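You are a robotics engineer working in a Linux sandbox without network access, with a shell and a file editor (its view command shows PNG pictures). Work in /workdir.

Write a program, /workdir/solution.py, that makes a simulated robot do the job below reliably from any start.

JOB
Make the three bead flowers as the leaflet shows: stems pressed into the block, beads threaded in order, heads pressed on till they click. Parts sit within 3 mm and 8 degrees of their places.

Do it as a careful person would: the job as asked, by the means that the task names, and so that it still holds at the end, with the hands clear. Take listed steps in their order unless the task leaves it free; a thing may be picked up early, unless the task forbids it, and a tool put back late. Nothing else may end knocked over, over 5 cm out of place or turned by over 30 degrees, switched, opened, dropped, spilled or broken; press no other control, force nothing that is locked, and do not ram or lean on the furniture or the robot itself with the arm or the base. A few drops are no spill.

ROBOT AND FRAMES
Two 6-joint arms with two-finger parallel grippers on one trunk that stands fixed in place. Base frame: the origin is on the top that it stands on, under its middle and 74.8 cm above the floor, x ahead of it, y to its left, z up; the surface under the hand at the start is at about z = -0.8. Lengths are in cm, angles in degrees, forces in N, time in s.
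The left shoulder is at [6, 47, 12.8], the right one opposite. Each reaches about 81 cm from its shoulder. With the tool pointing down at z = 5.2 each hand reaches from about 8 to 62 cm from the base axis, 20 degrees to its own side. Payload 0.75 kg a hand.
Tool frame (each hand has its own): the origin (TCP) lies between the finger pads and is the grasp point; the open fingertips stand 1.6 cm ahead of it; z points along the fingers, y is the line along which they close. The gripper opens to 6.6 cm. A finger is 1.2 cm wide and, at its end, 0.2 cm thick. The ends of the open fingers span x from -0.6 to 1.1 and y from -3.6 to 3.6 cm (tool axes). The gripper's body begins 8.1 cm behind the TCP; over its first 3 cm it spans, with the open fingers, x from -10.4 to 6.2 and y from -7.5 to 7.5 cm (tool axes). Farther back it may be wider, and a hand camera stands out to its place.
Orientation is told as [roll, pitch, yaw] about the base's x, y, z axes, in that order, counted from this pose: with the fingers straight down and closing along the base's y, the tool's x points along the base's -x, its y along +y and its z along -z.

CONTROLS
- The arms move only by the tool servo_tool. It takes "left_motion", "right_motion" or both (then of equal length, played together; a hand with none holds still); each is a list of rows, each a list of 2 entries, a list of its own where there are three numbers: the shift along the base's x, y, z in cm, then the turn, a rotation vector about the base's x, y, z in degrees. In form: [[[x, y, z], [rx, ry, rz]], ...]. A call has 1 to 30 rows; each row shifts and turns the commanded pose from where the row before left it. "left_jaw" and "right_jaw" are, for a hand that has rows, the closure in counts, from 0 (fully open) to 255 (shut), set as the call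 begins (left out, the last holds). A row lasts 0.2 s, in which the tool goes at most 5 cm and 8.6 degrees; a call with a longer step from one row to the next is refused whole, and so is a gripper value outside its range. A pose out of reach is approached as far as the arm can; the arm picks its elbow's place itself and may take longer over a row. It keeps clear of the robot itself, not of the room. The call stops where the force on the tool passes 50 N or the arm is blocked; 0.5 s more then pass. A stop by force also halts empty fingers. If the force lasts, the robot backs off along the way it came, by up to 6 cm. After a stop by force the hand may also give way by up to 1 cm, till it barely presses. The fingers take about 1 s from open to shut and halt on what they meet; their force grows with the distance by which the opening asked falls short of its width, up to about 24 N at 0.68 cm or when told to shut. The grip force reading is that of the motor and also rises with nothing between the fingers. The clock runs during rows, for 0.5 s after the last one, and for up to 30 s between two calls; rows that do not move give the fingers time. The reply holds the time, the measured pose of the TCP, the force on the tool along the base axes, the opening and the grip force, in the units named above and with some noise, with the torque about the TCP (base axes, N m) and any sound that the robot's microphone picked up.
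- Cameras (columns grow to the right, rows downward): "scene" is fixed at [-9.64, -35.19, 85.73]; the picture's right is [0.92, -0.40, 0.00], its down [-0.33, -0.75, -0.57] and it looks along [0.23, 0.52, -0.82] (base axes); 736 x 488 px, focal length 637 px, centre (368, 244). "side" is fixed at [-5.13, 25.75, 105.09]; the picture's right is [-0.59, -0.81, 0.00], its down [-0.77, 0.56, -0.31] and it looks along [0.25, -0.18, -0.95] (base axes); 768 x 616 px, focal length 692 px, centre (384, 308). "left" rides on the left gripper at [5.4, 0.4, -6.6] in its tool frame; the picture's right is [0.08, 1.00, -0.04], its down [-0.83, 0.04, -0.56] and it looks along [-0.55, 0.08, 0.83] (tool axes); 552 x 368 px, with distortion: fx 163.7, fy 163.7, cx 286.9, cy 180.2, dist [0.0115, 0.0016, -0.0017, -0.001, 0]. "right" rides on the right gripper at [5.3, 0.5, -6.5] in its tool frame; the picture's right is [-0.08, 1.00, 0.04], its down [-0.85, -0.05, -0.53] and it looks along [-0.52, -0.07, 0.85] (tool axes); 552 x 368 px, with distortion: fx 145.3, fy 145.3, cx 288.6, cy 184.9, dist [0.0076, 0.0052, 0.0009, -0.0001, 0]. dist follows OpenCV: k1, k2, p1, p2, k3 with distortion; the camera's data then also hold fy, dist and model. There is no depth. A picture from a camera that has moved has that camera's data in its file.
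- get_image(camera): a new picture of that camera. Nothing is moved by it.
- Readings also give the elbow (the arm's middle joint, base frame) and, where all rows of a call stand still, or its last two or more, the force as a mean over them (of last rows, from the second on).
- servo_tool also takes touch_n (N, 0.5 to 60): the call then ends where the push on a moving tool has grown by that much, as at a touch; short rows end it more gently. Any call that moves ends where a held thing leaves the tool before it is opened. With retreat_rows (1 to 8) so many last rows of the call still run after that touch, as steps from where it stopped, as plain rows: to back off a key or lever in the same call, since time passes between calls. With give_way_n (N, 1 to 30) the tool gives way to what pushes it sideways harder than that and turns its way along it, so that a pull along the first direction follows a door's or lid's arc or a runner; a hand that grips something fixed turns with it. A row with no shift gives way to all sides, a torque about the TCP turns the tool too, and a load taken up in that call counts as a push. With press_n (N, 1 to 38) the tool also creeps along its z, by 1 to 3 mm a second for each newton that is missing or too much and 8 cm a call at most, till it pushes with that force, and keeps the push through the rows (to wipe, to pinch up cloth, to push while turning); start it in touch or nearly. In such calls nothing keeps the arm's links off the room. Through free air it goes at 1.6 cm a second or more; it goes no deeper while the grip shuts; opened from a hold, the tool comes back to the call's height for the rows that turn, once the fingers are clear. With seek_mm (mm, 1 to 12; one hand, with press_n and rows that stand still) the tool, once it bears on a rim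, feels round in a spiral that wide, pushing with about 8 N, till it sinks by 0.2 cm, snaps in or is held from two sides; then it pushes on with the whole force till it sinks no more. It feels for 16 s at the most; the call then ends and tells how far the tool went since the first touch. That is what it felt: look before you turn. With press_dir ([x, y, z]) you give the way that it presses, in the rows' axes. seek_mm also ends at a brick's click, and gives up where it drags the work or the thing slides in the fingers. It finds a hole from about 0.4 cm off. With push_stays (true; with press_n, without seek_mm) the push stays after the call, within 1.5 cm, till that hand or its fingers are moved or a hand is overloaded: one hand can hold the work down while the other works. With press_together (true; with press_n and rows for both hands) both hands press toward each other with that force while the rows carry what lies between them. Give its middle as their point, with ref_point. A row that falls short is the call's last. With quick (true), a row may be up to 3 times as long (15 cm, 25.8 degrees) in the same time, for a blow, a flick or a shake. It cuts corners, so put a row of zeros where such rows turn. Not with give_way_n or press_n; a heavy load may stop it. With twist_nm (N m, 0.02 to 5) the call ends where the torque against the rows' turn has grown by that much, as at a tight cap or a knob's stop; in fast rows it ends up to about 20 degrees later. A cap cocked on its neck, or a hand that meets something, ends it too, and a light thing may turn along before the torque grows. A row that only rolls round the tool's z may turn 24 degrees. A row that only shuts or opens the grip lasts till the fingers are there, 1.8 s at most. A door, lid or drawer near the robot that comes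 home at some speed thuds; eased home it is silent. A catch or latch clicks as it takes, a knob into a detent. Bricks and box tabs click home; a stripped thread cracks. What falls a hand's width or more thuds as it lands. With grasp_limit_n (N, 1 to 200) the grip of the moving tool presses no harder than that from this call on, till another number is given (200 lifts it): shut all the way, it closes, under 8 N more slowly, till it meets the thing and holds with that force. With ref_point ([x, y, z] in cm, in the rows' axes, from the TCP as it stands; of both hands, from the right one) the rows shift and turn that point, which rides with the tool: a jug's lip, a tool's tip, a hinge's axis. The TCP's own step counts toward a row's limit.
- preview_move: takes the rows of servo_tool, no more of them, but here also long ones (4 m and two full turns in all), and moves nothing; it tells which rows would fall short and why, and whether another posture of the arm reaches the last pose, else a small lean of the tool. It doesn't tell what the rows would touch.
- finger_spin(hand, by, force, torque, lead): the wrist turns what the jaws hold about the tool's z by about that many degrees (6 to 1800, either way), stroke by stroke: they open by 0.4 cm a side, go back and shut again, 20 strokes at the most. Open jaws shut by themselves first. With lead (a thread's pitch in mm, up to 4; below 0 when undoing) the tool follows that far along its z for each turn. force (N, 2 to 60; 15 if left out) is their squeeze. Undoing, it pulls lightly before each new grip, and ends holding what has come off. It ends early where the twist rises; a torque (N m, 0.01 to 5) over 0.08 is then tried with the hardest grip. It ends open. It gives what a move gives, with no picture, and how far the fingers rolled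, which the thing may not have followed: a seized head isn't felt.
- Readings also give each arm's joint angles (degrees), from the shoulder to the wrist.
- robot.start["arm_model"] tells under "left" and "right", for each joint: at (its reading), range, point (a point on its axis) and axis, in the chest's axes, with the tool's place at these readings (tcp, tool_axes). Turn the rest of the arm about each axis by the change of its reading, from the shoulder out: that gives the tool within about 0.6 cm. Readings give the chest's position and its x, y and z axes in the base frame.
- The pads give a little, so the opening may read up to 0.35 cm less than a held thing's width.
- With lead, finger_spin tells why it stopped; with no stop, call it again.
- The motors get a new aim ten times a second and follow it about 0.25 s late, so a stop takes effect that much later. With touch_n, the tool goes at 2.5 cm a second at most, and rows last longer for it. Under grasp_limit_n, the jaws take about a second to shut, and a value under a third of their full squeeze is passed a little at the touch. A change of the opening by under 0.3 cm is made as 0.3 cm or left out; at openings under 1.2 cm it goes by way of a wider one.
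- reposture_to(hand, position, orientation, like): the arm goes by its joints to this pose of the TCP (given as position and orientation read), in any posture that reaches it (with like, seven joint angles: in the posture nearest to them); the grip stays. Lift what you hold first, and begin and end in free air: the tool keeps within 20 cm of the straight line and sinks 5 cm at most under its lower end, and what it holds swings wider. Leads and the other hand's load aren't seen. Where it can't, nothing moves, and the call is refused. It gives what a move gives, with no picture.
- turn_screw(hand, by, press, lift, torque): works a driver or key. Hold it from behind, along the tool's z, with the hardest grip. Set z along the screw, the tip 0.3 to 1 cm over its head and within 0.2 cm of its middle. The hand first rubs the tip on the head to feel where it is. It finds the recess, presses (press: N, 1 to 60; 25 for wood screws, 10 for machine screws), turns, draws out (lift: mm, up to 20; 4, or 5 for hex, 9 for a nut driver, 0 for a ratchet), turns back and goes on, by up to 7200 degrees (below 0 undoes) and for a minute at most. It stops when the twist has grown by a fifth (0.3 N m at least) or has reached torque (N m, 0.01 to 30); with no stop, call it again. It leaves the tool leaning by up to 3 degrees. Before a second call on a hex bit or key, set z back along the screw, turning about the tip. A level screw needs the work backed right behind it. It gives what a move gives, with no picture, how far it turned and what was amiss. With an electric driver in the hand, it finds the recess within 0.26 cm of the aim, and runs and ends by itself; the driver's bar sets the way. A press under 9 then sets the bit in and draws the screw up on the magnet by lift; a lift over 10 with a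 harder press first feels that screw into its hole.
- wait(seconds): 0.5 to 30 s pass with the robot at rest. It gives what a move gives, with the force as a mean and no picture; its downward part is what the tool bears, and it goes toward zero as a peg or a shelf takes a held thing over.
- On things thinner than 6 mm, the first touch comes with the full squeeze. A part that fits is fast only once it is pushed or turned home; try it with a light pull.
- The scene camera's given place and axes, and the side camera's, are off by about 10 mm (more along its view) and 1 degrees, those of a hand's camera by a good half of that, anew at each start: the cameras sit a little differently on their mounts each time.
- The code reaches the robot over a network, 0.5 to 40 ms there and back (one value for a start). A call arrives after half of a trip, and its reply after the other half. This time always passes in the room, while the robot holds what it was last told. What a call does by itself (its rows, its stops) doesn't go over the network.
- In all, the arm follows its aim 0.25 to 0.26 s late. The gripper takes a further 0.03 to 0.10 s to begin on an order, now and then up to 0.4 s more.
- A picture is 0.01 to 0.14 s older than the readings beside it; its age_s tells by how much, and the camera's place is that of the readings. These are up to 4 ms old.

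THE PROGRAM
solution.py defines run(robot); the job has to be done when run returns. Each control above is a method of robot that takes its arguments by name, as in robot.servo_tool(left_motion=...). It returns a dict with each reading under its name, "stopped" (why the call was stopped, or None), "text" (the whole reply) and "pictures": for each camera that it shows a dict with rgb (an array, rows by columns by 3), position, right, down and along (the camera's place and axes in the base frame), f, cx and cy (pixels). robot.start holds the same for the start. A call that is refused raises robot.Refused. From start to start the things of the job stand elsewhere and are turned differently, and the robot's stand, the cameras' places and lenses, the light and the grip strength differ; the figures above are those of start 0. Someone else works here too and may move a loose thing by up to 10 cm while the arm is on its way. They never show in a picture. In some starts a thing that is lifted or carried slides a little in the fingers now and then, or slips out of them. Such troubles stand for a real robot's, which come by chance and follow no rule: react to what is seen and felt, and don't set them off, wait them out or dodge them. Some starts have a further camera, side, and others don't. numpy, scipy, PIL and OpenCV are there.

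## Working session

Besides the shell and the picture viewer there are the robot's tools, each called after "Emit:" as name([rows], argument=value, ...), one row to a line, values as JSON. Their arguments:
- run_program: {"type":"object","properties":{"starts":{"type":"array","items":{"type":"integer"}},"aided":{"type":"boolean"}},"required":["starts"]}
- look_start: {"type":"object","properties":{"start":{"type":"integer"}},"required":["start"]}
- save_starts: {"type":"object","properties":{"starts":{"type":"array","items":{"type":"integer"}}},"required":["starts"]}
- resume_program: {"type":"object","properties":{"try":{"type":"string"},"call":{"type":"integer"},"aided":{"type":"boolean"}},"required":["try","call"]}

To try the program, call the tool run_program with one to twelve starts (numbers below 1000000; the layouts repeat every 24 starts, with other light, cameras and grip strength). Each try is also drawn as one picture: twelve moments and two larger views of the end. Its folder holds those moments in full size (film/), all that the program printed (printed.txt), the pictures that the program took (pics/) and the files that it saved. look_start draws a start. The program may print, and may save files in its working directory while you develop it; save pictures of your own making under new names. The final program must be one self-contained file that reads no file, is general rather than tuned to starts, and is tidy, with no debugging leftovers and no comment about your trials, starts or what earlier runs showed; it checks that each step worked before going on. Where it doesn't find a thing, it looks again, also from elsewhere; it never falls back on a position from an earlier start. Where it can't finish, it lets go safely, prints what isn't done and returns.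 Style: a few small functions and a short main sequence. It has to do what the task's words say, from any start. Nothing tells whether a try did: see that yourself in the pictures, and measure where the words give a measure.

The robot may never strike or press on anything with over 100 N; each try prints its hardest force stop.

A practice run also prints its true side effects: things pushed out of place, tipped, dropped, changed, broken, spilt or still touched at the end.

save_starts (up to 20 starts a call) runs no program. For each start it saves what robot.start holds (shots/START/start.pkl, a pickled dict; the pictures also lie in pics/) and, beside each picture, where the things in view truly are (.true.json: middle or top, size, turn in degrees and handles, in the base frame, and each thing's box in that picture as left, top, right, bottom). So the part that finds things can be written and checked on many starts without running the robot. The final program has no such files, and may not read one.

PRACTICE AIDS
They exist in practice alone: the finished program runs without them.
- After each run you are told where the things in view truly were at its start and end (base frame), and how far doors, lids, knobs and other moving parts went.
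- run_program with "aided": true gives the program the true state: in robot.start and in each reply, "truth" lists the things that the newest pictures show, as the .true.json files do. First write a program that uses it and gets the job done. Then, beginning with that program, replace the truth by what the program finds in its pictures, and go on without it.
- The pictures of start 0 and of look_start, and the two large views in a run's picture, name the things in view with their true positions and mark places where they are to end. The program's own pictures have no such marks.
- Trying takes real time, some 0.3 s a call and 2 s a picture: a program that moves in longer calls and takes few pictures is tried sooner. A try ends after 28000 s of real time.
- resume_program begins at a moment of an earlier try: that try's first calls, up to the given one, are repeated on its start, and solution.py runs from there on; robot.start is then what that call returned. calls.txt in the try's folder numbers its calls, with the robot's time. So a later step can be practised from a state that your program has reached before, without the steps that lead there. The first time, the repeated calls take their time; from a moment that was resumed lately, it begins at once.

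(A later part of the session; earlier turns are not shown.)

Emit:
run_program(starts=[73,76,81,86,88,91], aided=true)

```text
start 73: the program ran to its end; ended at 629 s after 487 calls; force stops 0; side effects: fl rack tipped; picture: runs/032_start73/film.png
truly, at the start (base frame, cm): flower block middle [35.5, 9.1, 1.1], turned -101.0 degrees; round bead middle [27.0, -9.6, 0.5], turned -15.0 degrees; disc bead middle [25.7, 0.0, 0.1], turned -36.0 degrees; round bead middle [48.7, 23.0, 0.5], turned 5.0 degrees; cube bead middle [33.5, -16.0, 0.5], turned -13.0 degrees; round bead middle [13.3, 17.9, 0.5], turned -160.0 degrees; barrel bead middle [27.9, -15.9, 0.8], turned -102.0 degrees; disc bead middle [51.6, 55.1, 0.1], turned -91.0 degrees; round bead middle [45.6, 12.4, 0.5], turned 154.0 degrees; barrel bead middle [26.7, 25.2, 0.8], turned 25.0 degrees; round bead middle [31.1, 53.1, 0.5], turned -109.0 degrees; cube bead middle [41.9, -2.2, 0.5], turned -154.0 degrees; round bead middle [22.5, 17.9, 0.5], turned -20.0 degrees; short stem middle [42.4, 44.0, 4.5], turned 129.0 degrees; forget-me-not head middle [21.3, 36.1, 0.9], turned -173.0 degrees; long stem middle [47.4, 41.1, 6.8], turned -119.0 degrees
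truly, at the end (base frame, cm):

start 76: the program ran to its end; ended at 821 s after 694 calls; force stops 0; side effects: fl long bead3 was dropped, not set down; picture: runs/032_start76/film.png
truly, at the start (base frame, cm): flower block middle [24.2, 11.1, 1.2], turned 1.0 degrees; round bead middle [36.3, 55.5, 0.7], turned 165.0 degrees; disc bead middle [38.0, 1.9, 0.3], turned 169.0 degrees; round bead middle [30.8, -7.2, 0.7], turned -48.0 degrees; cube bead middle [40.8, 39.8, 0.7], turned 3.0 degrees; round bead middle [32.2, -1.8, 0.7], turned -133.0 degrees; barrel bead middle [26.9, -9.4, 1.0], turned 45.0 degrees; disc bead middle [26.2, 47.8, 0.3], turned -108.0 degrees; round bead middle [57.3, 49.1, 0.7], turned 83.0 degrees; barrel bead middle [22.1, 34.7, 1.0], turned -83.0 degrees; round bead middle [42.8, 11.3, 0.7], turned 4.0 degrees; cube bead middle [47.6, 38.3, 0.7], turned -33.0 degrees; round bead middle [44.0, -12.4, 0.7], turned -134.0 degrees; short stem middle [35.3, 48.5, 4.7], turned 34.0 degrees; forget-me-not head middle [34.1, -13.5, 1.1], turned -19.0 degrees; long stem middle [46.5, 45.4, 7.0], turned -105.0 degrees
truly, at the end (base frame, cm): flower block middle [24.2, 11.1, 1.2], turned 1.0 degrees; round bead middle [42.6, 27.1, 0.8], turned 148.0 degrees; disc bead middle [34.8, 4.1, 0.3], turned 171.0 degrees; round bead middle [21.4, 3.2, 0.8], turned -154.0 degrees; cube bead middle [34.1, 42.6, 0.6], turned -164.0 degrees; round bead middle [29.2, 0.8, 0.8], turned -106.0 degrees; barrel bead middle [20.7, 1.4, 0.6], turned -96.0 degrees; disc bead middle [24.0, 40.0, 0.3], turned -106.0 degrees; round bead middle [50.9, 41.7, 0.7], turned 72.0 degrees; barrel bead middle [25.4, 25.5, 1.0], turned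 -73.0 degrees; round bead middle [47.1, 2.4, 0.8], turned -34.0 degrees; cube bead middle [34.2, 26.1, 1.0], turned -9.0 degrees; round bead middle [38.6, -8.2, 0.7], turned -151.0 degrees; short stem middle [30.3, 34.4, 0.0], turned -6.0 degrees; forget-me-not head middle [28.9, -9.3, 1.3], turned -20.0 degrees; long stem middle [38.1, 38.7, 0.0], turned -52.0 degrees

start 81: the program ran to its end; ended at 700 s after 604 calls; force stops 0; side effects: fl long bead4 was dropped, not set down; picture: runs/032_start81/film.png
truly, at the start (base frame, cm): flower block middle [18.7, 21.6, 1.0], turned -106.0 degrees; round bead middle [34.7, 20.9, 0.4], turned 147.0 degrees; disc bead middle [31.1, 11.9, -0.1], turned 31.0 degrees; round bead middle [48.4, 53.9, 0.4], turned -104.0 degrees; cube bead middle [8.2, 10.7, 0.3], turned -99.0 degrees; round bead middle [31.3, 6.3, 0.4], turned 1.0 degrees; barrel bead middle [43.9, 37.5, 0.6], turned 174.0 degrees; disc bead middle [25.9, 40.5, -0.1], turned -17.0 degrees; round bead middle [42.6, 17.2, 0.4], turned -24.0 degrees; barrel bead middle [49.6, 12.5, 0.6], turned -150.0 degrees; round bead middle [54.3, 52.0, 0.4], turned -59.0 degrees; cube bead middle [36.5, 1.2, 0.3], turned 167.0 degrees; round bead middle [29.7, -5.7, 0.4], turned 85.0 degrees; short stem middle [21.7, 55.5, 4.8], turned 94.0 degrees; forget-me-not head middle [28.3, 47.6, 0.8], turned -152.0 degrees; long stem middle [33.8, 60.7, 7.3], turned -66.0 degrees
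truly, at the end (base frame, cm): flower block middle [18.7, 21.6, 1.0], turned -106.0 degrees; round bead middle [34.7, 20.9, 0.4], turned 147.0 degrees; disc bead middle [23.8, 17.5, -0.1], turned 29.0 degrees; round bead middle [46.8, 52.5, 0.4], turned -86.0 degrees; cube bead middle [8.3, 11.3, 0.3], turned -99.0 degrees; round bead middle [30.3, 21.9, 0.5], turned 26.0 degrees; barrel bead middle [35.9, 46.3, 0.2], turned -179.0 degrees; disc bead middle [26.1, 40.1, -0.1], turned -60.0 degrees; round bead middle [39.1, 17.6, 0.4], turned -152.0 degrees; barrel bead middle [43.5, 14.8, 0.6], turned -102.0 degrees; round bead middle [47.3, 39.5, 0.4], turned -10.0 degrees; cube bead middle [34.5, 1.5, 0.3], turned -168.0 degrees; round bead middle [28.4, -1.7, 0.4], turned 75.0 degrees; short stem middle [21.6, 55.5, 4.8], turned 94.0 degrees; forget-me-not head middle [21.6, 40.8, 0.8], turned -143.0 degrees; long stem middle [33.9, 44.3, -0.4], turned 161.0 degrees

start 86: the program ran to its end; ended at 513 s after 410 calls; force stops 0; side effects: fl medium bead0 was dropped, not set down; picture: runs/032_start86/film.png
truly, at the start (base frame, cm): flower block middle [32.9, 12.5, 1.1], turned -93.0 degrees; round bead middle [53.3, 56.2, 0.6], turned 54.0 degrees; disc bead middle [21.2, 13.5, 0.1], turned -142.0 degrees; round bead middle [9.9, -7.2, 0.6], turned -121.0 degrees; cube bead middle [42.3, 4.3, 0.5], turned 42.0 degrees; round bead middle [18.6, 50.2, 0.6], turned 73.0 degrees; barrel bead middle [21.1, 25.3, 0.8], turned 53.0 degrees; disc bead middle [40.3, 16.8, 0.1], turned 24.0 degrees; round bead middle [13.1, -13.0, 0.6], turned 66.0 degrees; barrel bead middle [52.6, -17.4, 0.8], turned 37.0 degrees; round bead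 middle [50.4, 40.8, 0.6], turned -47.0 degrees; cube bead middle [23.2, 1.5, 0.5], turned -28.0 degrees; round bead middle [43.1, -13.9, 0.6], turned -140.0 degrees; short stem middle [29.4, 40.8, 4.6], turned -111.0 degrees; forget-me-not head middle [41.5, 9.8, 1.0], turned 7.0 degrees; long stem middle [40.9, 40.3, 6.8], turned -92.0 degrees
truly, at the end (base frame, cm):

start 88: the program ran to its end; ended at 636 s after 546 calls; force stops 0; side effects: fl medium head was dropped, not set down; picture: runs/032_start88/film.png
truly, at the start (base frame, cm): flower block middle [32.7, 27.2, 0.8], turned -93.0 degrees; round bead middle [29.2, 4.9, 0.2], turned 74.0 degrees; disc bead middle [41.8, 23.1, -0.2], turned -103.0 degrees; round bead middle [12.4, 23.9, 0.2], turned 12.0 degrees; cube bead middle [20.2, -0.1, 0.2], turned 63.0 degrees; round bead middle [39.7, 8.8, 0.2], turned -139.0 degrees; barrel bead middle [23.3, 11.5, 0.5], turned 86.0 degrees; disc bead middle [36.9, 47.2, -0.2], turned 46.0 degrees; round bead middle [44.4, 18.7, 0.2], turned 71.0 degrees; barrel bead middle [23.9, 17.6, 0.5], turned 109.0 degrees; round bead middle [42.2, 37.1, 0.2], turned -90.0 degrees; cube bead middle [30.6, -3.6, 0.2], turned 99.0 degrees; round bead middle [22.3, 22.3, 0.2], turned 151.0 degrees; short stem middle [22.1, 59.8, 4.6], turned 115.0 degrees; forget-me-not head middle [24.2, 51.1, 0.7], turned 11.0 degrees; long stem middle [34.4, 56.8, 7.1], turned -103.0 degrees
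truly, at the end (base frame, cm): flower block middle [32.7, 27.2, 0.8], turned -93.0 degrees; round bead middle [48.7, 10.5, 0.3], turned -179.0 degrees; disc bead middle [39.4, 34.3, -0.2], turned -109.0 degrees; round bead middle [14.5, 28.5, 0.3], turned 42.0 degrees; cube bead middle [10.4, -1.4, 0.2], turned 62.0 degrees; round bead middle [27.9, 9.2, 0.2], turned 21.0 degrees; barrel bead middle [18.6, 1.0, 0.1], turned -120.0 degrees; disc bead middle [36.9, 47.2, -0.2], turned 46.0 degrees; round bead middle [44.4, 18.7, 0.2], turned 71.0 degrees; barrel bead middle [22.1, 13.0, 0.1], turned 163.0 degrees; round bead middle [41.9, 35.7, 0.2], turned -90.0 degrees; cube bead middle [19.9, -3.0, 0.2], turned 138.0 degrees; round bead middle [11.4, 17.7, 0.3], turned -13.0 degrees; short stem middle [30.3, 52.5, -0.5], turned 92.0 degrees; forget-me-not head middle [30.6, 45.7, 1.5], turned -94.0 degrees; long stem middle [31.4, 42.1, 1.8], turned 170.0 degrees

start 91: the program ran to its end; ended at 597 s after 489 calls; force stops 0; side effects: fl long bead4 was dropped, not set down; picture: runs/032_start91/film.png
truly, at the start (base frame, cm): flower block middle [21.0, 21.1, 0.8], turned 177.0 degrees; round bead middle [23.3, -2.2, 0.2], turned 131.0 degrees; disc bead middle [46.1, 12.3, -0.3], turned 83.0 degrees; round bead middle [19.8, 4.3, 0.2], turned 152.0 degrees; cube bead middle [59.8, 31.8, 0.1], turned 81.0 degrees; round bead middle [42.6, 24.0, 0.2], turned -96.0 degrees; barrel bead middle [54.7, 44.8, 0.5], turned -117.0 degrees; disc bead middle [31.1, 43.3, -0.3], turned 61.0 degrees; round bead middle [36.0, -19.0, 0.2], turned 33.0 degrees; barrel bead middle [37.6, 11.4, 0.5], turned 79.0 degrees; round bead middle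 [67.3, 26.0, 0.2], turned 21.0 degrees; cube bead middle [30.6, -2.0, 0.1], turned 66.0 degrees; round bead middle [40.6, 0.6, 0.2], turned 97.0 degrees; short stem middle [39.7, 34.7, 4.6], turned -180.0 degrees; forget-me-not head middle [45.7, 3.6, 0.6], turned 144.0 degrees; long stem middle [52.4, 31.1, 7.1], turned -105.0 degrees
truly, at the end (base frame, cm):
```

```bash
cd /workdir && cat mk.sh && wc -l src/*.py
```

```text
#!/bin/bash
# mk.sh [extra files]: development build; mk.sh final: clean build
if [ "$1" = final ]; then cat src/*.py | grep -v '#DEV' > solution.py; else cat src/*.py exp/notes.py "$@" exp/dev.py > solution.py; fi
  294 src/a_arm.py
  207 src/b_view.py
   79 src/c_cal.py
  131 src/d_parts.py
  124 src/e_survey.py
  231 src/f_scene.py
  259 src/g_plan.py
  180 src/h_act.py
  147 src/i_main.py
 1652 total
```

```bash
cd /workdir && cat src/a_arm.py src/b_view.py
```

```text
"""Builds the three bead flowers. Lengths are in cm, angles in degrees, forces in N."""
import copy
import itertools
import time
from dataclasses import dataclass, field, replace

import cv2
import numpy as np
from scipy import ndimage
from scipy.spatial.transform import Rotation

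X, Y, Z = np.eye(3)
DOWN = np.diag([-1.0, 1.0, -1.0])
RANDOM = np.random.default_rng(0)


class Failed(Exception):
    """A step did not work out."""


# ---------------------------------------------------------------- geometry

def norm(v):
    return np.linalg.norm(v, axis=-1)


def unit(v):
    return v / np.maximum(norm(v), 1e-9)[..., None]


def flat(v):
    return v * [1, 1, 0]


def turn(vector):
    """Rotation matrix of a rotation vector."""
    return cv2.Rodrigues(np.radians(vector))[0]


def turn_between(start, end):
    return Rotation.from_matrix(end @ start.T).as_rotvec(degrees=True)


def angle(a, b):
    return np.degrees(np.arctan2(max((a @ a) * (b @ b) - (a @ b) ** 2, 0) ** 0.5, a @ b))


def swing(a, b):
    """The smallest rotation that takes direction a to direction b."""
    return turn(unit(np.cross(a, b)) * angle(a, b))


def heading(v):
    return np.degrees(np.arctan2(v[1], v[0]))


def wrap(degrees, period=360):
    return (degrees + period / 2) % period - period / 2


def circle(count):
    t = np.linspace(0, 2 * np.pi, count, endpoint=False)
    return np.c_[np.cos(t), np.sin(t), 0 * t]


def lattice(*axes):
    return np.stack(np.meshgrid(*axes, indexing="ij"), -1).reshape(-1, len(axes)).astype(float)


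def damped_solve(matrix, target, damping=0.06):
    return np.linalg.solve(matrix.T @ matrix + damping**2 * np.eye(matrix.shape[1]), matrix.T @ target)


@dataclass
class Pose:
    p: np.ndarray
    R: np.ndarray = field(default_factory=lambda: np.eye(3))

    def __call__(self, points):
        return self.p + np.asarray(points) @ self.R.T

    def __mul__(self, other):
        return Pose(self(other.p), self.R @ other.R)

    def __add__(self, shift):
        return Pose(self.p + shift, self.R)

    @property
    def inv(self):
        return Pose(-self.p @ self.R, self.R.T)

    @property
    def axis(self):
        return self.R[:, 2]

    def towards(self, other, share):
        return Pose(self.p + share * (other.p - self.p), turn(share * turn_between(self.R, other.R)) @ self.R)


@dataclass(eq=False)
class Solid:
    """A box whose upright edges may be rounded."""
    pose: Pose
    half: np.ndarray
    rounding: float = 0.0

    @property
    def points(self):
        corners = lattice(*[np.linspace(-1, 1, 5)] * 3) * (self.half - self.rounding * (X + Y))
        return self.pose((corners[:, None] + self.rounding * circle(8)).reshape(-1, 3))

    def distance(self, points):
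        x, y, z = np.moveaxis(abs((points - self.pose.p) @ self.pose.R) - self.half, -1, 0)
        return corner_distance(corner_distance(x + self.rounding, y + self.rounding) - self.rounding, z)


def corner_distance(a, b):
    return np.hypot(np.maximum(a, 0), np.maximum(b, 0)) + np.minimum(np.maximum(a, b), 0)


# ---------------------------------------------------------------- arms

UPPER_ARM, FOREARM, HAND = np.array([5.955, 0, 30]), 30.0, 19.98
FULL_GAP, FINGERTIP = 6.6, 1.6
JOINTS = [0, 1, 3, 4, 5, 6]
STIFFNESS = np.radians([43, 265, 227, 78, 37, 10]) * 100   # N cm for each degree
FRICTION = np.array([0.35, 0.45, 0.3, 0.05, 0.1, 0.1])     # degrees by which a joint trails its aim
SAG, SAG_PER_CM = np.array([0, 0, 0.25, 0, 0.15, 0]), np.array([0, 0.025, 0, 0, 0, 0])
ROW_LIMITS, SINK_STEP = np.array([4.5, 8.3]), 0.4


class Arm:
    """One arm. Poses are true poses: the calibrated joint offsets are taken into account."""

    def __init__(self, robot, side):
        model = robot.start["arm_model"][side]
        self.robot, self.side = robot, side
        self.sign = model["axis"][0][2]
        self.shoulder = np.add(model["point"][1], robot.start["chest position"])
        self.limits = np.array(model["range"])[JOINTS]
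        self.offsets, self.balance, self.heard = np.zeros(6), np.ones(3), ""
        self.load = None   # the part in the fingers, placed in the tool's frame
        self.read(robot.start)
        self.forget_aim()
        self.mount = self.told_mount = self.pose.inv * camera_pose(robot.start["pictures"][side])

    def links(self, q):
        """Frames at the shoulder, the elbow, the wrist and the TCP."""
        upper = Pose(self.shoulder, turn(Z * self.sign * q[0]) @ turn(Y * q[1]))
        fore = upper * Pose(UPPER_ARM, turn(Y * q[2]))
        wrist = fore * Pose(Z * FOREARM, turn(Z * self.sign * q[3]) @ turn(Y * q[4]))
        return upper, fore, wrist, wrist * Pose(Z * HAND, turn(Z * self.sign * q[5]))

    def tool(self, q):
        return self.links(q)[3]

    def jacobian(self, q):
        """Shift and turn of the tool for one degree of each joint."""
        upper, fore, wrist, tool = self.links(q)
        axes = np.array([self.sign * Z, upper.R[:, 1], fore.R[:, 1],
                         self.sign * fore.axis, wrist.R[:, 1], self.sign * tool.axis])
        levers = tool.p - np.array([upper.p, upper.p, fore.p, wrist.p, wrist.p, wrist.p])
        return np.c_[np.radians(np.cross(axes, levers)), axes].T

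    def joints_for(self, pose, spare=1.0):
        """Joint angles for a tool pose, or None where it is out of reach."""
        reach = pose.p - HAND * pose.axis - self.shoulder
        span, upper = norm(reach), norm(UPPER_ARM)
        if not 8 < span < upper + FOREARM - 0.5 - 0.1 * spare:
            return None
        lean = angle(reach, Z) - np.degrees(np.arccos((span**2 + upper**2 - FOREARM**2) / (2 * span * upper)))
        fore = angle(reach, Z) + np.degrees(np.arccos((span**2 + FOREARM**2 - upper**2) / (2 * span * FOREARM)))
        lean -= angle(UPPER_ARM, Z)
        w = (turn(Z * heading(reach)) @ turn(Y * fore)).T @ pose.R
        q = np.array([self.sign * heading(reach), lean, fore - lean, self.sign * heading(w[:, 2]),
                      angle(w[:, 2], Z), self.sign * heading([-w[2, 0], w[2, 1]])])
        inside = np.all((q - self.offsets > self.limits[:, 0] + spare) & (q - self.offsets < self.limits[:, 1] - spare))
        return q if inside and q[4] > 8 + spare and abs(q[3]) < 110 else None

    @property
    def joints(self):
        return self.q + self.offsets

    @property
    def pose(self):
        return self.tool(self.joints)

    def sharpened(self, q, told):
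        """Rounded joint readings, made finer by the reading of the tool's pose."""
        rough, weights = self.tool(q), np.repeat([20.0, 3.0], 3)
        miss = np.r_[told.p - rough.p, turn_between(rough.R, told.R)]
        return q + damped_solve(self.jacobian(q) * weights[:, None], miss * weights, 1)

    def read(self, reply):
        def get(name):
            return np.array(reply[f"{self.side}_{name}"])
        told = Pose(get("position"), Rotation.from_euler("xyz", get("orientation"), degrees=True).as_matrix() @ DOWN)
        self.q = self.sharpened(get("joint angles")[JOINTS], told)
        self.gap, self.push = float(get("finger_gap")), get("ft_force")[2]
        self.heard += str(reply.get("heard") or "")

    def forget_aim(self):
        self.aim, self.goal, self.way, self.lead = self.q, self.joints, np.zeros(6), np.zeros(6)

    def sync(self):
        """Makes the pose that the motors aim at equal to the present one, and thereby known."""
        pose = self.tool(self.q)
        self.forget_aim()
        self.read(self.robot.reposture_to(
            hand=self.side, position=pose.p.tolist(), like=np.insert(self.q, 2, 0).tolist(),
            orientation=Rotation.from_matrix(pose.R @ DOWN).as_euler("xyz", degrees=True).tolist()))

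    def rows_to(self, q):
        """Rows that turn the joints evenly to q, aiming beyond it by their friction and sag."""
        self.way = np.clip(self.way + (q - self.goal) / 0.04, -1, 1)
        sag = SAG + SAG_PER_CM * norm(flat(self.links(q)[2].p - self.shoulder))
        start, self.aim, self.goal = self.aim, q - self.offsets + self.lead + FRICTION * self.way - sag, q
        count = 1
        while True:
            poses = [self.tool(between) for between in np.linspace(start, self.aim, count + 1)]
            rows = np.array([[b.p - a.p, turn_between(a.R, b.R)] for a, b in zip(poses, poses[1:])])
            load = np.max(norm(rows) / ROW_LIMITS)
            if load <= 1:
                return rows.tolist()
            count = int(np.ceil(count * load))

    def play(self, path, gap=None):
        """Sends the joints through a list of postures; gap sets the opening of the fingers first."""
        jaw = {} if gap is None else {f"{self.side}_jaw": int(np.clip(255 * (1 - gap / FULL_GAP), 0, 255))}
        rows = [row for q in path for row in self.rows_to(q)]
        for first in range(0, len(rows), 30):
            reply = self.robot.servo_tool(**{f"{self.side}_motion": rows[first:first + 30]}, **jaw)
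            self.read(reply)
            if reply["stopped"] or "would meet" in reply["text"]:
                self.forget_aim()
                raise Failed(reply["stopped"] or "the robot is in its own way")

    def grip(self, gap):
        self.play([self.goal] * 3, gap)

    def postures(self, start, end, step):
        """Joint angles along a straight line of the tool; None for those out of reach."""
        count = int(max(norm(end.p - start.p), norm(turn_between(start.R, end.R)) / 2) / step) + 1
        return [self.joints_for(start.towards(end, (i + 1) / count), 0) for i in range(count)]

    def line(self, pose, step=3.0, gap=None):
        path = self.postures(self.tool(self.goal), pose, step)
        if any(q is None for q in path):
            raise Failed(f"out of the {self.side} arm's reach")
        self.play(path, gap)

    def steer(self, point, gain=0.7):
        """Learns by how much a point of the tool misses its place. The wrist, which sticks least, mends it sideways."""
        pose, jacobian = self.pose, self.jacobian(self.joints)
        miss = np.clip(self.tool(self.goal)(point) - pose(point), -0.7, 0.7) * gain
        moves = jacobian[:3] + np.cross(np.radians(jacobian[3:].T), pose.R @ point).T
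        self.lead = self.lead + damped_solve(jacobian, [0, 0, 0.7 * miss[2], 0, 0, 0])
        self.lead[3:5] += damped_solve(moves[:2, 3:5], miss[:2])

    def sink(self, pose, point=np.zeros(3), steps=4):
        """Comes down onto a pose in short steps, so that no joint sticks or reverses, and steers on the way."""
        self.line(pose + steps * SINK_STEP * Z, 2)
        for left in range(steps - 1, -1, -1):
            self.steer(point)
            self.line(pose + left * SINK_STEP * Z)

    def probe(self, pose, depth):
        """Goes gently down from a pose, and tells how far the tool got before something resisted."""
        idle = self.push
        DEV["probe"] = []  #DEV
        for step in np.arange(0.1, depth, 0.3):
            self.line(pose + -step * Z)
            DEV["probe"].append(f"{self.pose.p[2] - pose.p[2]:.2f}/{self.push - idle:.0f}")  #DEV
            if self.push - idle > 4.5:
                say("      probe", *DEV["probe"])  #DEV
                return pose.p[2] - self.pose.p[2]
        say("      probe", *DEV["probe"])  #DEV
        return np.inf

    def press(self, pose, force):
        """Bends the soft joints just so far that the tool at this pose pushes straight down with that force."""
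        q = self.joints_for(pose, 0)
        q = q + np.degrees(self.jacobian(q)[2] * -force) / STIFFNESS
        self.play(np.linspace(self.goal, q, 3)[1:])


def tool_pose(position, yaw, tilt):
    """The tool with its camera looking towards the yaw and its fingers tilted that way from straight down."""
    return Pose(np.array(position, float), turn(Z * yaw) @ turn(-Y * tilt) @ DOWN)


def camera_pose(picture):
    axes = np.stack([picture[name] for name in ("right", "down", "along")], 1)
    return Pose(np.array(picture["position"], float), Rotation.from_matrix(axes).as_matrix())


# ---------------------------------------------------------------- pictures

CHROMA_AXES = unit(np.array([[1, -1, 0], [1, 1, -2]])).T.astype(np.float32)
FINGER_GREY = np.array([1.09, 1.0, 0.93])
EDGE_BIAS = 0.5   # pixels by which blur may make all outlines look wider or narrower
# Hue, usual saturation and hue tolerance in log-chroma space.
COLOURS = {"green": (146, 0.42, 45), "teal": (-151, 0.45, 35), "blue": (-112, 0.45, 35), "purple": (-55, 0.38, 38),
           "pink": (-4, 0.24, 45), "red": (37, 0.9, 38), "orange": (63, 0.7, 35), "yellow": (85, 0.85, 28),
           "olive": (122, 0.38, 48), "brown": (50, 0.45, 40), "wood": (65, 0.4, 60)}


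class View:
    """A hand camera's picture and the place that it was taken from."""

    def __init__(self, picture, arm):
        self.rgb, self.arm, self.gap = picture["rgb"], arm, arm.gap
        self.size = np.array(self.rgb.shape[1::-1])
        self.focal = np.array([picture["f"], picture.get("fy", picture["f"])])
        self.middle = np.array([picture["cx"], picture["cy"]]) - 0.5
        self.dist = np.array(picture.get("dist", np.zeros(5)))
        self.q = arm.sharpened(arm.q, camera_pose(picture) * arm.told_mount.inv)
        self.follow_arm()

    def follow_arm(self):
        """Applies the arm's calibration to the camera's place and colours, and masks the fingers."""
        self.tool = self.arm.tool(self.q + self.arm.offsets)
        self.pose = self.tool * self.arm.mount
        self.colours = np.minimum(self.rgb * self.arm.balance, 255).astype(np.float32)
        self.hidden = np.zeros(self.rgb.shape[:2], np.uint8)
        for piece in finger_pieces(self.gap):
            self.hide(self.tool(piece))

    def hide(self, points):
        """Masks a convex thing."""
        points = points[(points - self.pose.p) @ self.pose.axis > 0.2]
        if len(points):
            pixels = self.project(points).astype(np.float32)
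            cv2.fillConvexPoly(self.hidden, np.round(8 * cv2.convexHull(pixels)).astype(np.int32), 1, shift=3)

    def hide_load(self):
        if self.arm.load:
            self.hide(self.tool(self.arm.load.pose(self.arm.load.points)))

    def in_hand(self):
        """The view as if it had ridden along with the hand since, like the part that the hand holds."""
        view = copy.copy(self)
        view.pose = self.arm.pose * self.arm.mount
        return view

    def project(self, points):
        local = (np.asarray(points) - self.pose.p) @ self.pose.R
        xy = local[..., :2] / np.maximum(local[..., 2:], 0.2)
        k1, k2, p1, p2 = self.dist[:4]
        x, y = np.clip(xy[..., 0], -3, 3), np.clip(xy[..., 1], -3, 3)
        r2 = np.minimum(x * x + y * y, 1.1 * np.sum((self.size / 2 / self.focal) ** 2))
        skew = np.stack([2 * p1 * x * y + p2 * (r2 + 2 * x * x), p1 * (r2 + 2 * y * y) + 2 * p2 * x * y], -1)
        return (xy * (1 + k1 * r2 + k2 * r2 * r2)[..., None] + skew) * self.focal + self.middle

    def local_rays(self, pixels):
        matrix = np.r_[np.c_[np.diag(self.focal), self.middle], [Z]]
        xy = cv2.undistortPoints(np.array(pixels, float).reshape(-1, 1, 2), matrix, self.dist)[:, 0]
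        return unit(np.c_[xy, np.ones(len(xy))])

    def shows(self, pixels):
        return sample(self.hidden, pixels, outside=1) == 0

    def zoom(self, points):
        """Pixels for each cm at these points."""
        return self.focal[0] / norm(points - self.pose.p)


def look(arm):
    """Takes a picture once the hand has come to rest."""
    time.sleep(0.4)
    return View(arm.robot.get_image(camera=arm.side)["pictures"][arm.side], arm)


def finger_pieces(gap):
    """Convex pieces of both fingers in the tool frame."""
    sections = [(1.6, -0.2, 0.9, 0.2), (-1.5, -0.9, 1.6, 1.4), (-3.6, -2.0, 2.2, 2.6), (-6.8, -2.4, 2.2, 2.6)]
    return [np.array([[x, side * (gap / 2 + y), z] for z, *xs, thick in pair for x in xs for y in (0, thick)])
            for side in (-1, 1) for pair in zip(sections, sections[1:])]


def sample(image, pixels, outside=0):
    """Interpolated image values at an array of pixel positions."""
    shape = pixels.shape[:-1]
    where = pixels.astype(np.float32).reshape(-1, shape[-1] if shape else 1, 2)
    values = cv2.remap(image, where, None, cv2.INTER_LINEAR, borderValue=outside)
    return values.reshape(shape + image.shape[2:])


def logs(rgb):
    return np.log(rgb + 8)


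def likeness(rgb, colour):
    """How well pixels match a colour: 0 is not at all, 1 is fully."""
    chroma = logs(rgb) @ CHROMA_AXES
    if colour == "white":
        return np.clip(1.4 - norm(chroma) / 0.16, 0, 1)
    hue, saturation, tolerance = COLOURS[colour]
    along, across = np.moveaxis(chroma @ turn(Z * hue)[:2, :2].astype(np.float32), -1, 0)
    off = np.degrees(np.arctan2(across, along)) / tolerance
    return np.clip(along / saturation, 0, 1.2) * np.clip(1 - off**2, 0, 1)


# ---------------------------------------------------------------- fitting outlines

@dataclass
class Piece:
    """A convex piece of a thing. A mark lies on the other pieces and faces one way; a hole is a colourless mark."""
    points: np.ndarray
    colour: str = None
    faces: np.ndarray = None


def trace(view, pieces):
    """For each visible (pose, piece): its index, points along its outline, their pixels and outward normals.

    Later pieces hide earlier ones, and pieces of one colour merge.
    """
    loops = []
    for index, (pose, piece) in enumerate(pieces):
        if piece.faces is None or angle(pose.R @ piece.faces, view.pose.p - pose(piece.points[0])) < 72:
            pixels = view.project(pose(piece.points))
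            loop = cv2.convexHull(pixels.astype(np.float32), returnPoints=False)[:, 0]
            steps = np.diff(pixels[np.r_[loop, loop[0]]], axis=0)
            loops.append((index, pose, piece, loop, pixels[loop], norm(steps), unit(steps)[:, ::-1] * [1, -1]))
    for index, pose, piece, loop, _, lengths, normals in loops:
        way = np.r_[0, np.cumsum(lengths + lengths.mean())]
        spots = np.linspace(0, way[-1], int(np.clip(lengths.sum() / 2, 14, 160)), endpoint=False)
        points = np.stack([np.interp(spots, way, column) for column in piece.points[np.r_[loop, loop[0]]].T], 1)
        pixels = view.project(pose(points))
        normals = normals[np.minimum(np.searchsorted(way, spots, "right"), len(loop)) - 1]
        seen = view.shows(pixels + 1.5 * normals)
        for other, _, cover, _, corners, _, sides in loops:
            merged = other < index and piece.faces is None and piece.colour == cover.colour
            if cover.faces is None and (other > index or merged):
                seen &= np.max((pixels + normals) @ sides.T - np.sum(corners * sides, 1), 1) > 0
        if seen.sum() >= 3:
            yield index, points[seen], pixels[seen], normals[seen]


def edges(view, pixels, normals, colour, reach):
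    """For each normal the way to the likeliest edge of a piece, its strength and how well its colour fits (0 to 1)."""
    steps = np.arange(-round(2 * reach) - 6, round(2 * reach) + 7) / 2
    lines = pixels[:, None] + normals[:, None] * steps[:, None]
    beside = normals[:, None, ::-1] * [0.8, -0.8]
    profile = sum(sample(view.colours, lines + k * beside) for k in (-1, 0, 1)) / 3
    slope = ndimage.gaussian_filter1d(profile, 1.3, axis=1, order=1)
    steep = np.hypot(slope.mean(2), 1.5 * norm(slope @ CHROMA_AXES))
    profile = ndimage.uniform_filter1d(profile, 3, axis=1)
    change = np.roll(logs(profile), -3, 1) - np.roll(logs(profile), 3, 1)
    fits, contrast = np.maximum(change.mean(2), 0), 0
    if colour:
        like = likeness(profile, colour)
        inside, outside = np.maximum(np.roll(like, 3, 1), np.roll(like, 6, 1)), np.roll(like, -3, 1)
        contrast = np.hypot(change.mean(2), norm(change @ CHROMA_AXES))
        fits = np.maximum(inside - outside, 0) + inside * contrast * (1.5 if colour == "white" else 0.7)
        contrast = contrast * (outside < inside + 0.1)
    peak = (steep >= np.roll(steep, 1, 1)) & (steep > np.roll(steep, -1, 1)) & (abs(steps) <= reach) & view.shows(lines)
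    strength, fits = np.tanh(2.5 * fits + 0.6 * contrast) * peak, np.minimum(5 * fits, 1) * peak
    rows, best = np.arange(len(pixels)), np.argmax(strength * np.exp(-(steps / reach) ** 2), 1)
    a, b, c = steep[rows, best - 1], steep[rows, best], steep[rows, best + 1]
    ways = steps[best] + np.clip(0.25 * (a - c) / np.minimum(a - 2 * b + c, -1e-6), -0.3, 0.3)
    return ways, strength[rows, best], fits[rows, best]


def fit(views, model, spread, reach=0.5):
    """Fits outlines to the edges in some views.

    model(x) lists (pose, piece) pairs for the unknowns x, which are expected within spread of zero.
    Returns x and, for each piece, how many of its outline's points lie on an edge and how many are in sight.
    """
    spread = np.array(spread, float)
    x = np.zeros(len(spread))
    counts = np.zeros((2, len(model(x))))
    for shrink in (1, 1, 0.7, 0.45, 0.25, 0.1, 0.1):
        pieces, nudged, rows = model(x), [model(x + nudge) for nudge in np.diag(0.01 * spread)], []
        for view in views:
            for index, points, pixels, normals in trace(view, pieces):
                span = np.clip(shrink * reach * view.zoom(pieces[index][0](points.mean(0))), 1.5, 40)
                moved = view.project([other[index][0](points) for other in nudged])
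                rows.append((100 * np.sum((moved - pixels) * normals, 2).T,
                             *edges(view, pixels, normals, pieces[index][1].colour, span),
                             np.full(len(points), span), np.full(len(points), index)))
        if not rows:
            return x, 0 * counts
        slopes, misses, strengths, fits, reaches, owners = map(np.concatenate, zip(*rows))
        slopes = np.c_[slopes, np.full(len(slopes), EDGE_BIAS)]
        step, weights = np.zeros(len(x) + 1), strengths / reaches
        for _ in range(4):
            step = np.linalg.lstsq(np.r_[slopes * weights[:, None], np.eye(len(step))],
                                   np.r_[misses * weights, -x / spread, 0], rcond=None)[0]
            weights = strengths / reaches / np.sqrt(1 + (4 * (misses - slopes @ step) / reaches) ** 2)
        x = x + step[:-1] * spread
        hits = (abs(misses - slopes @ step) < 1.1) * fits
        counts = np.array([np.bincount(owners, w, counts.shape[1]) for w in (hits, None)], float)
    return x, counts


def lathe(profile, count=24):
    """Points of a solid of revolution with the given (radius, height) profile."""
    return np.concatenate([radius * circle(count) + height * Z for radius, height in profile])
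```

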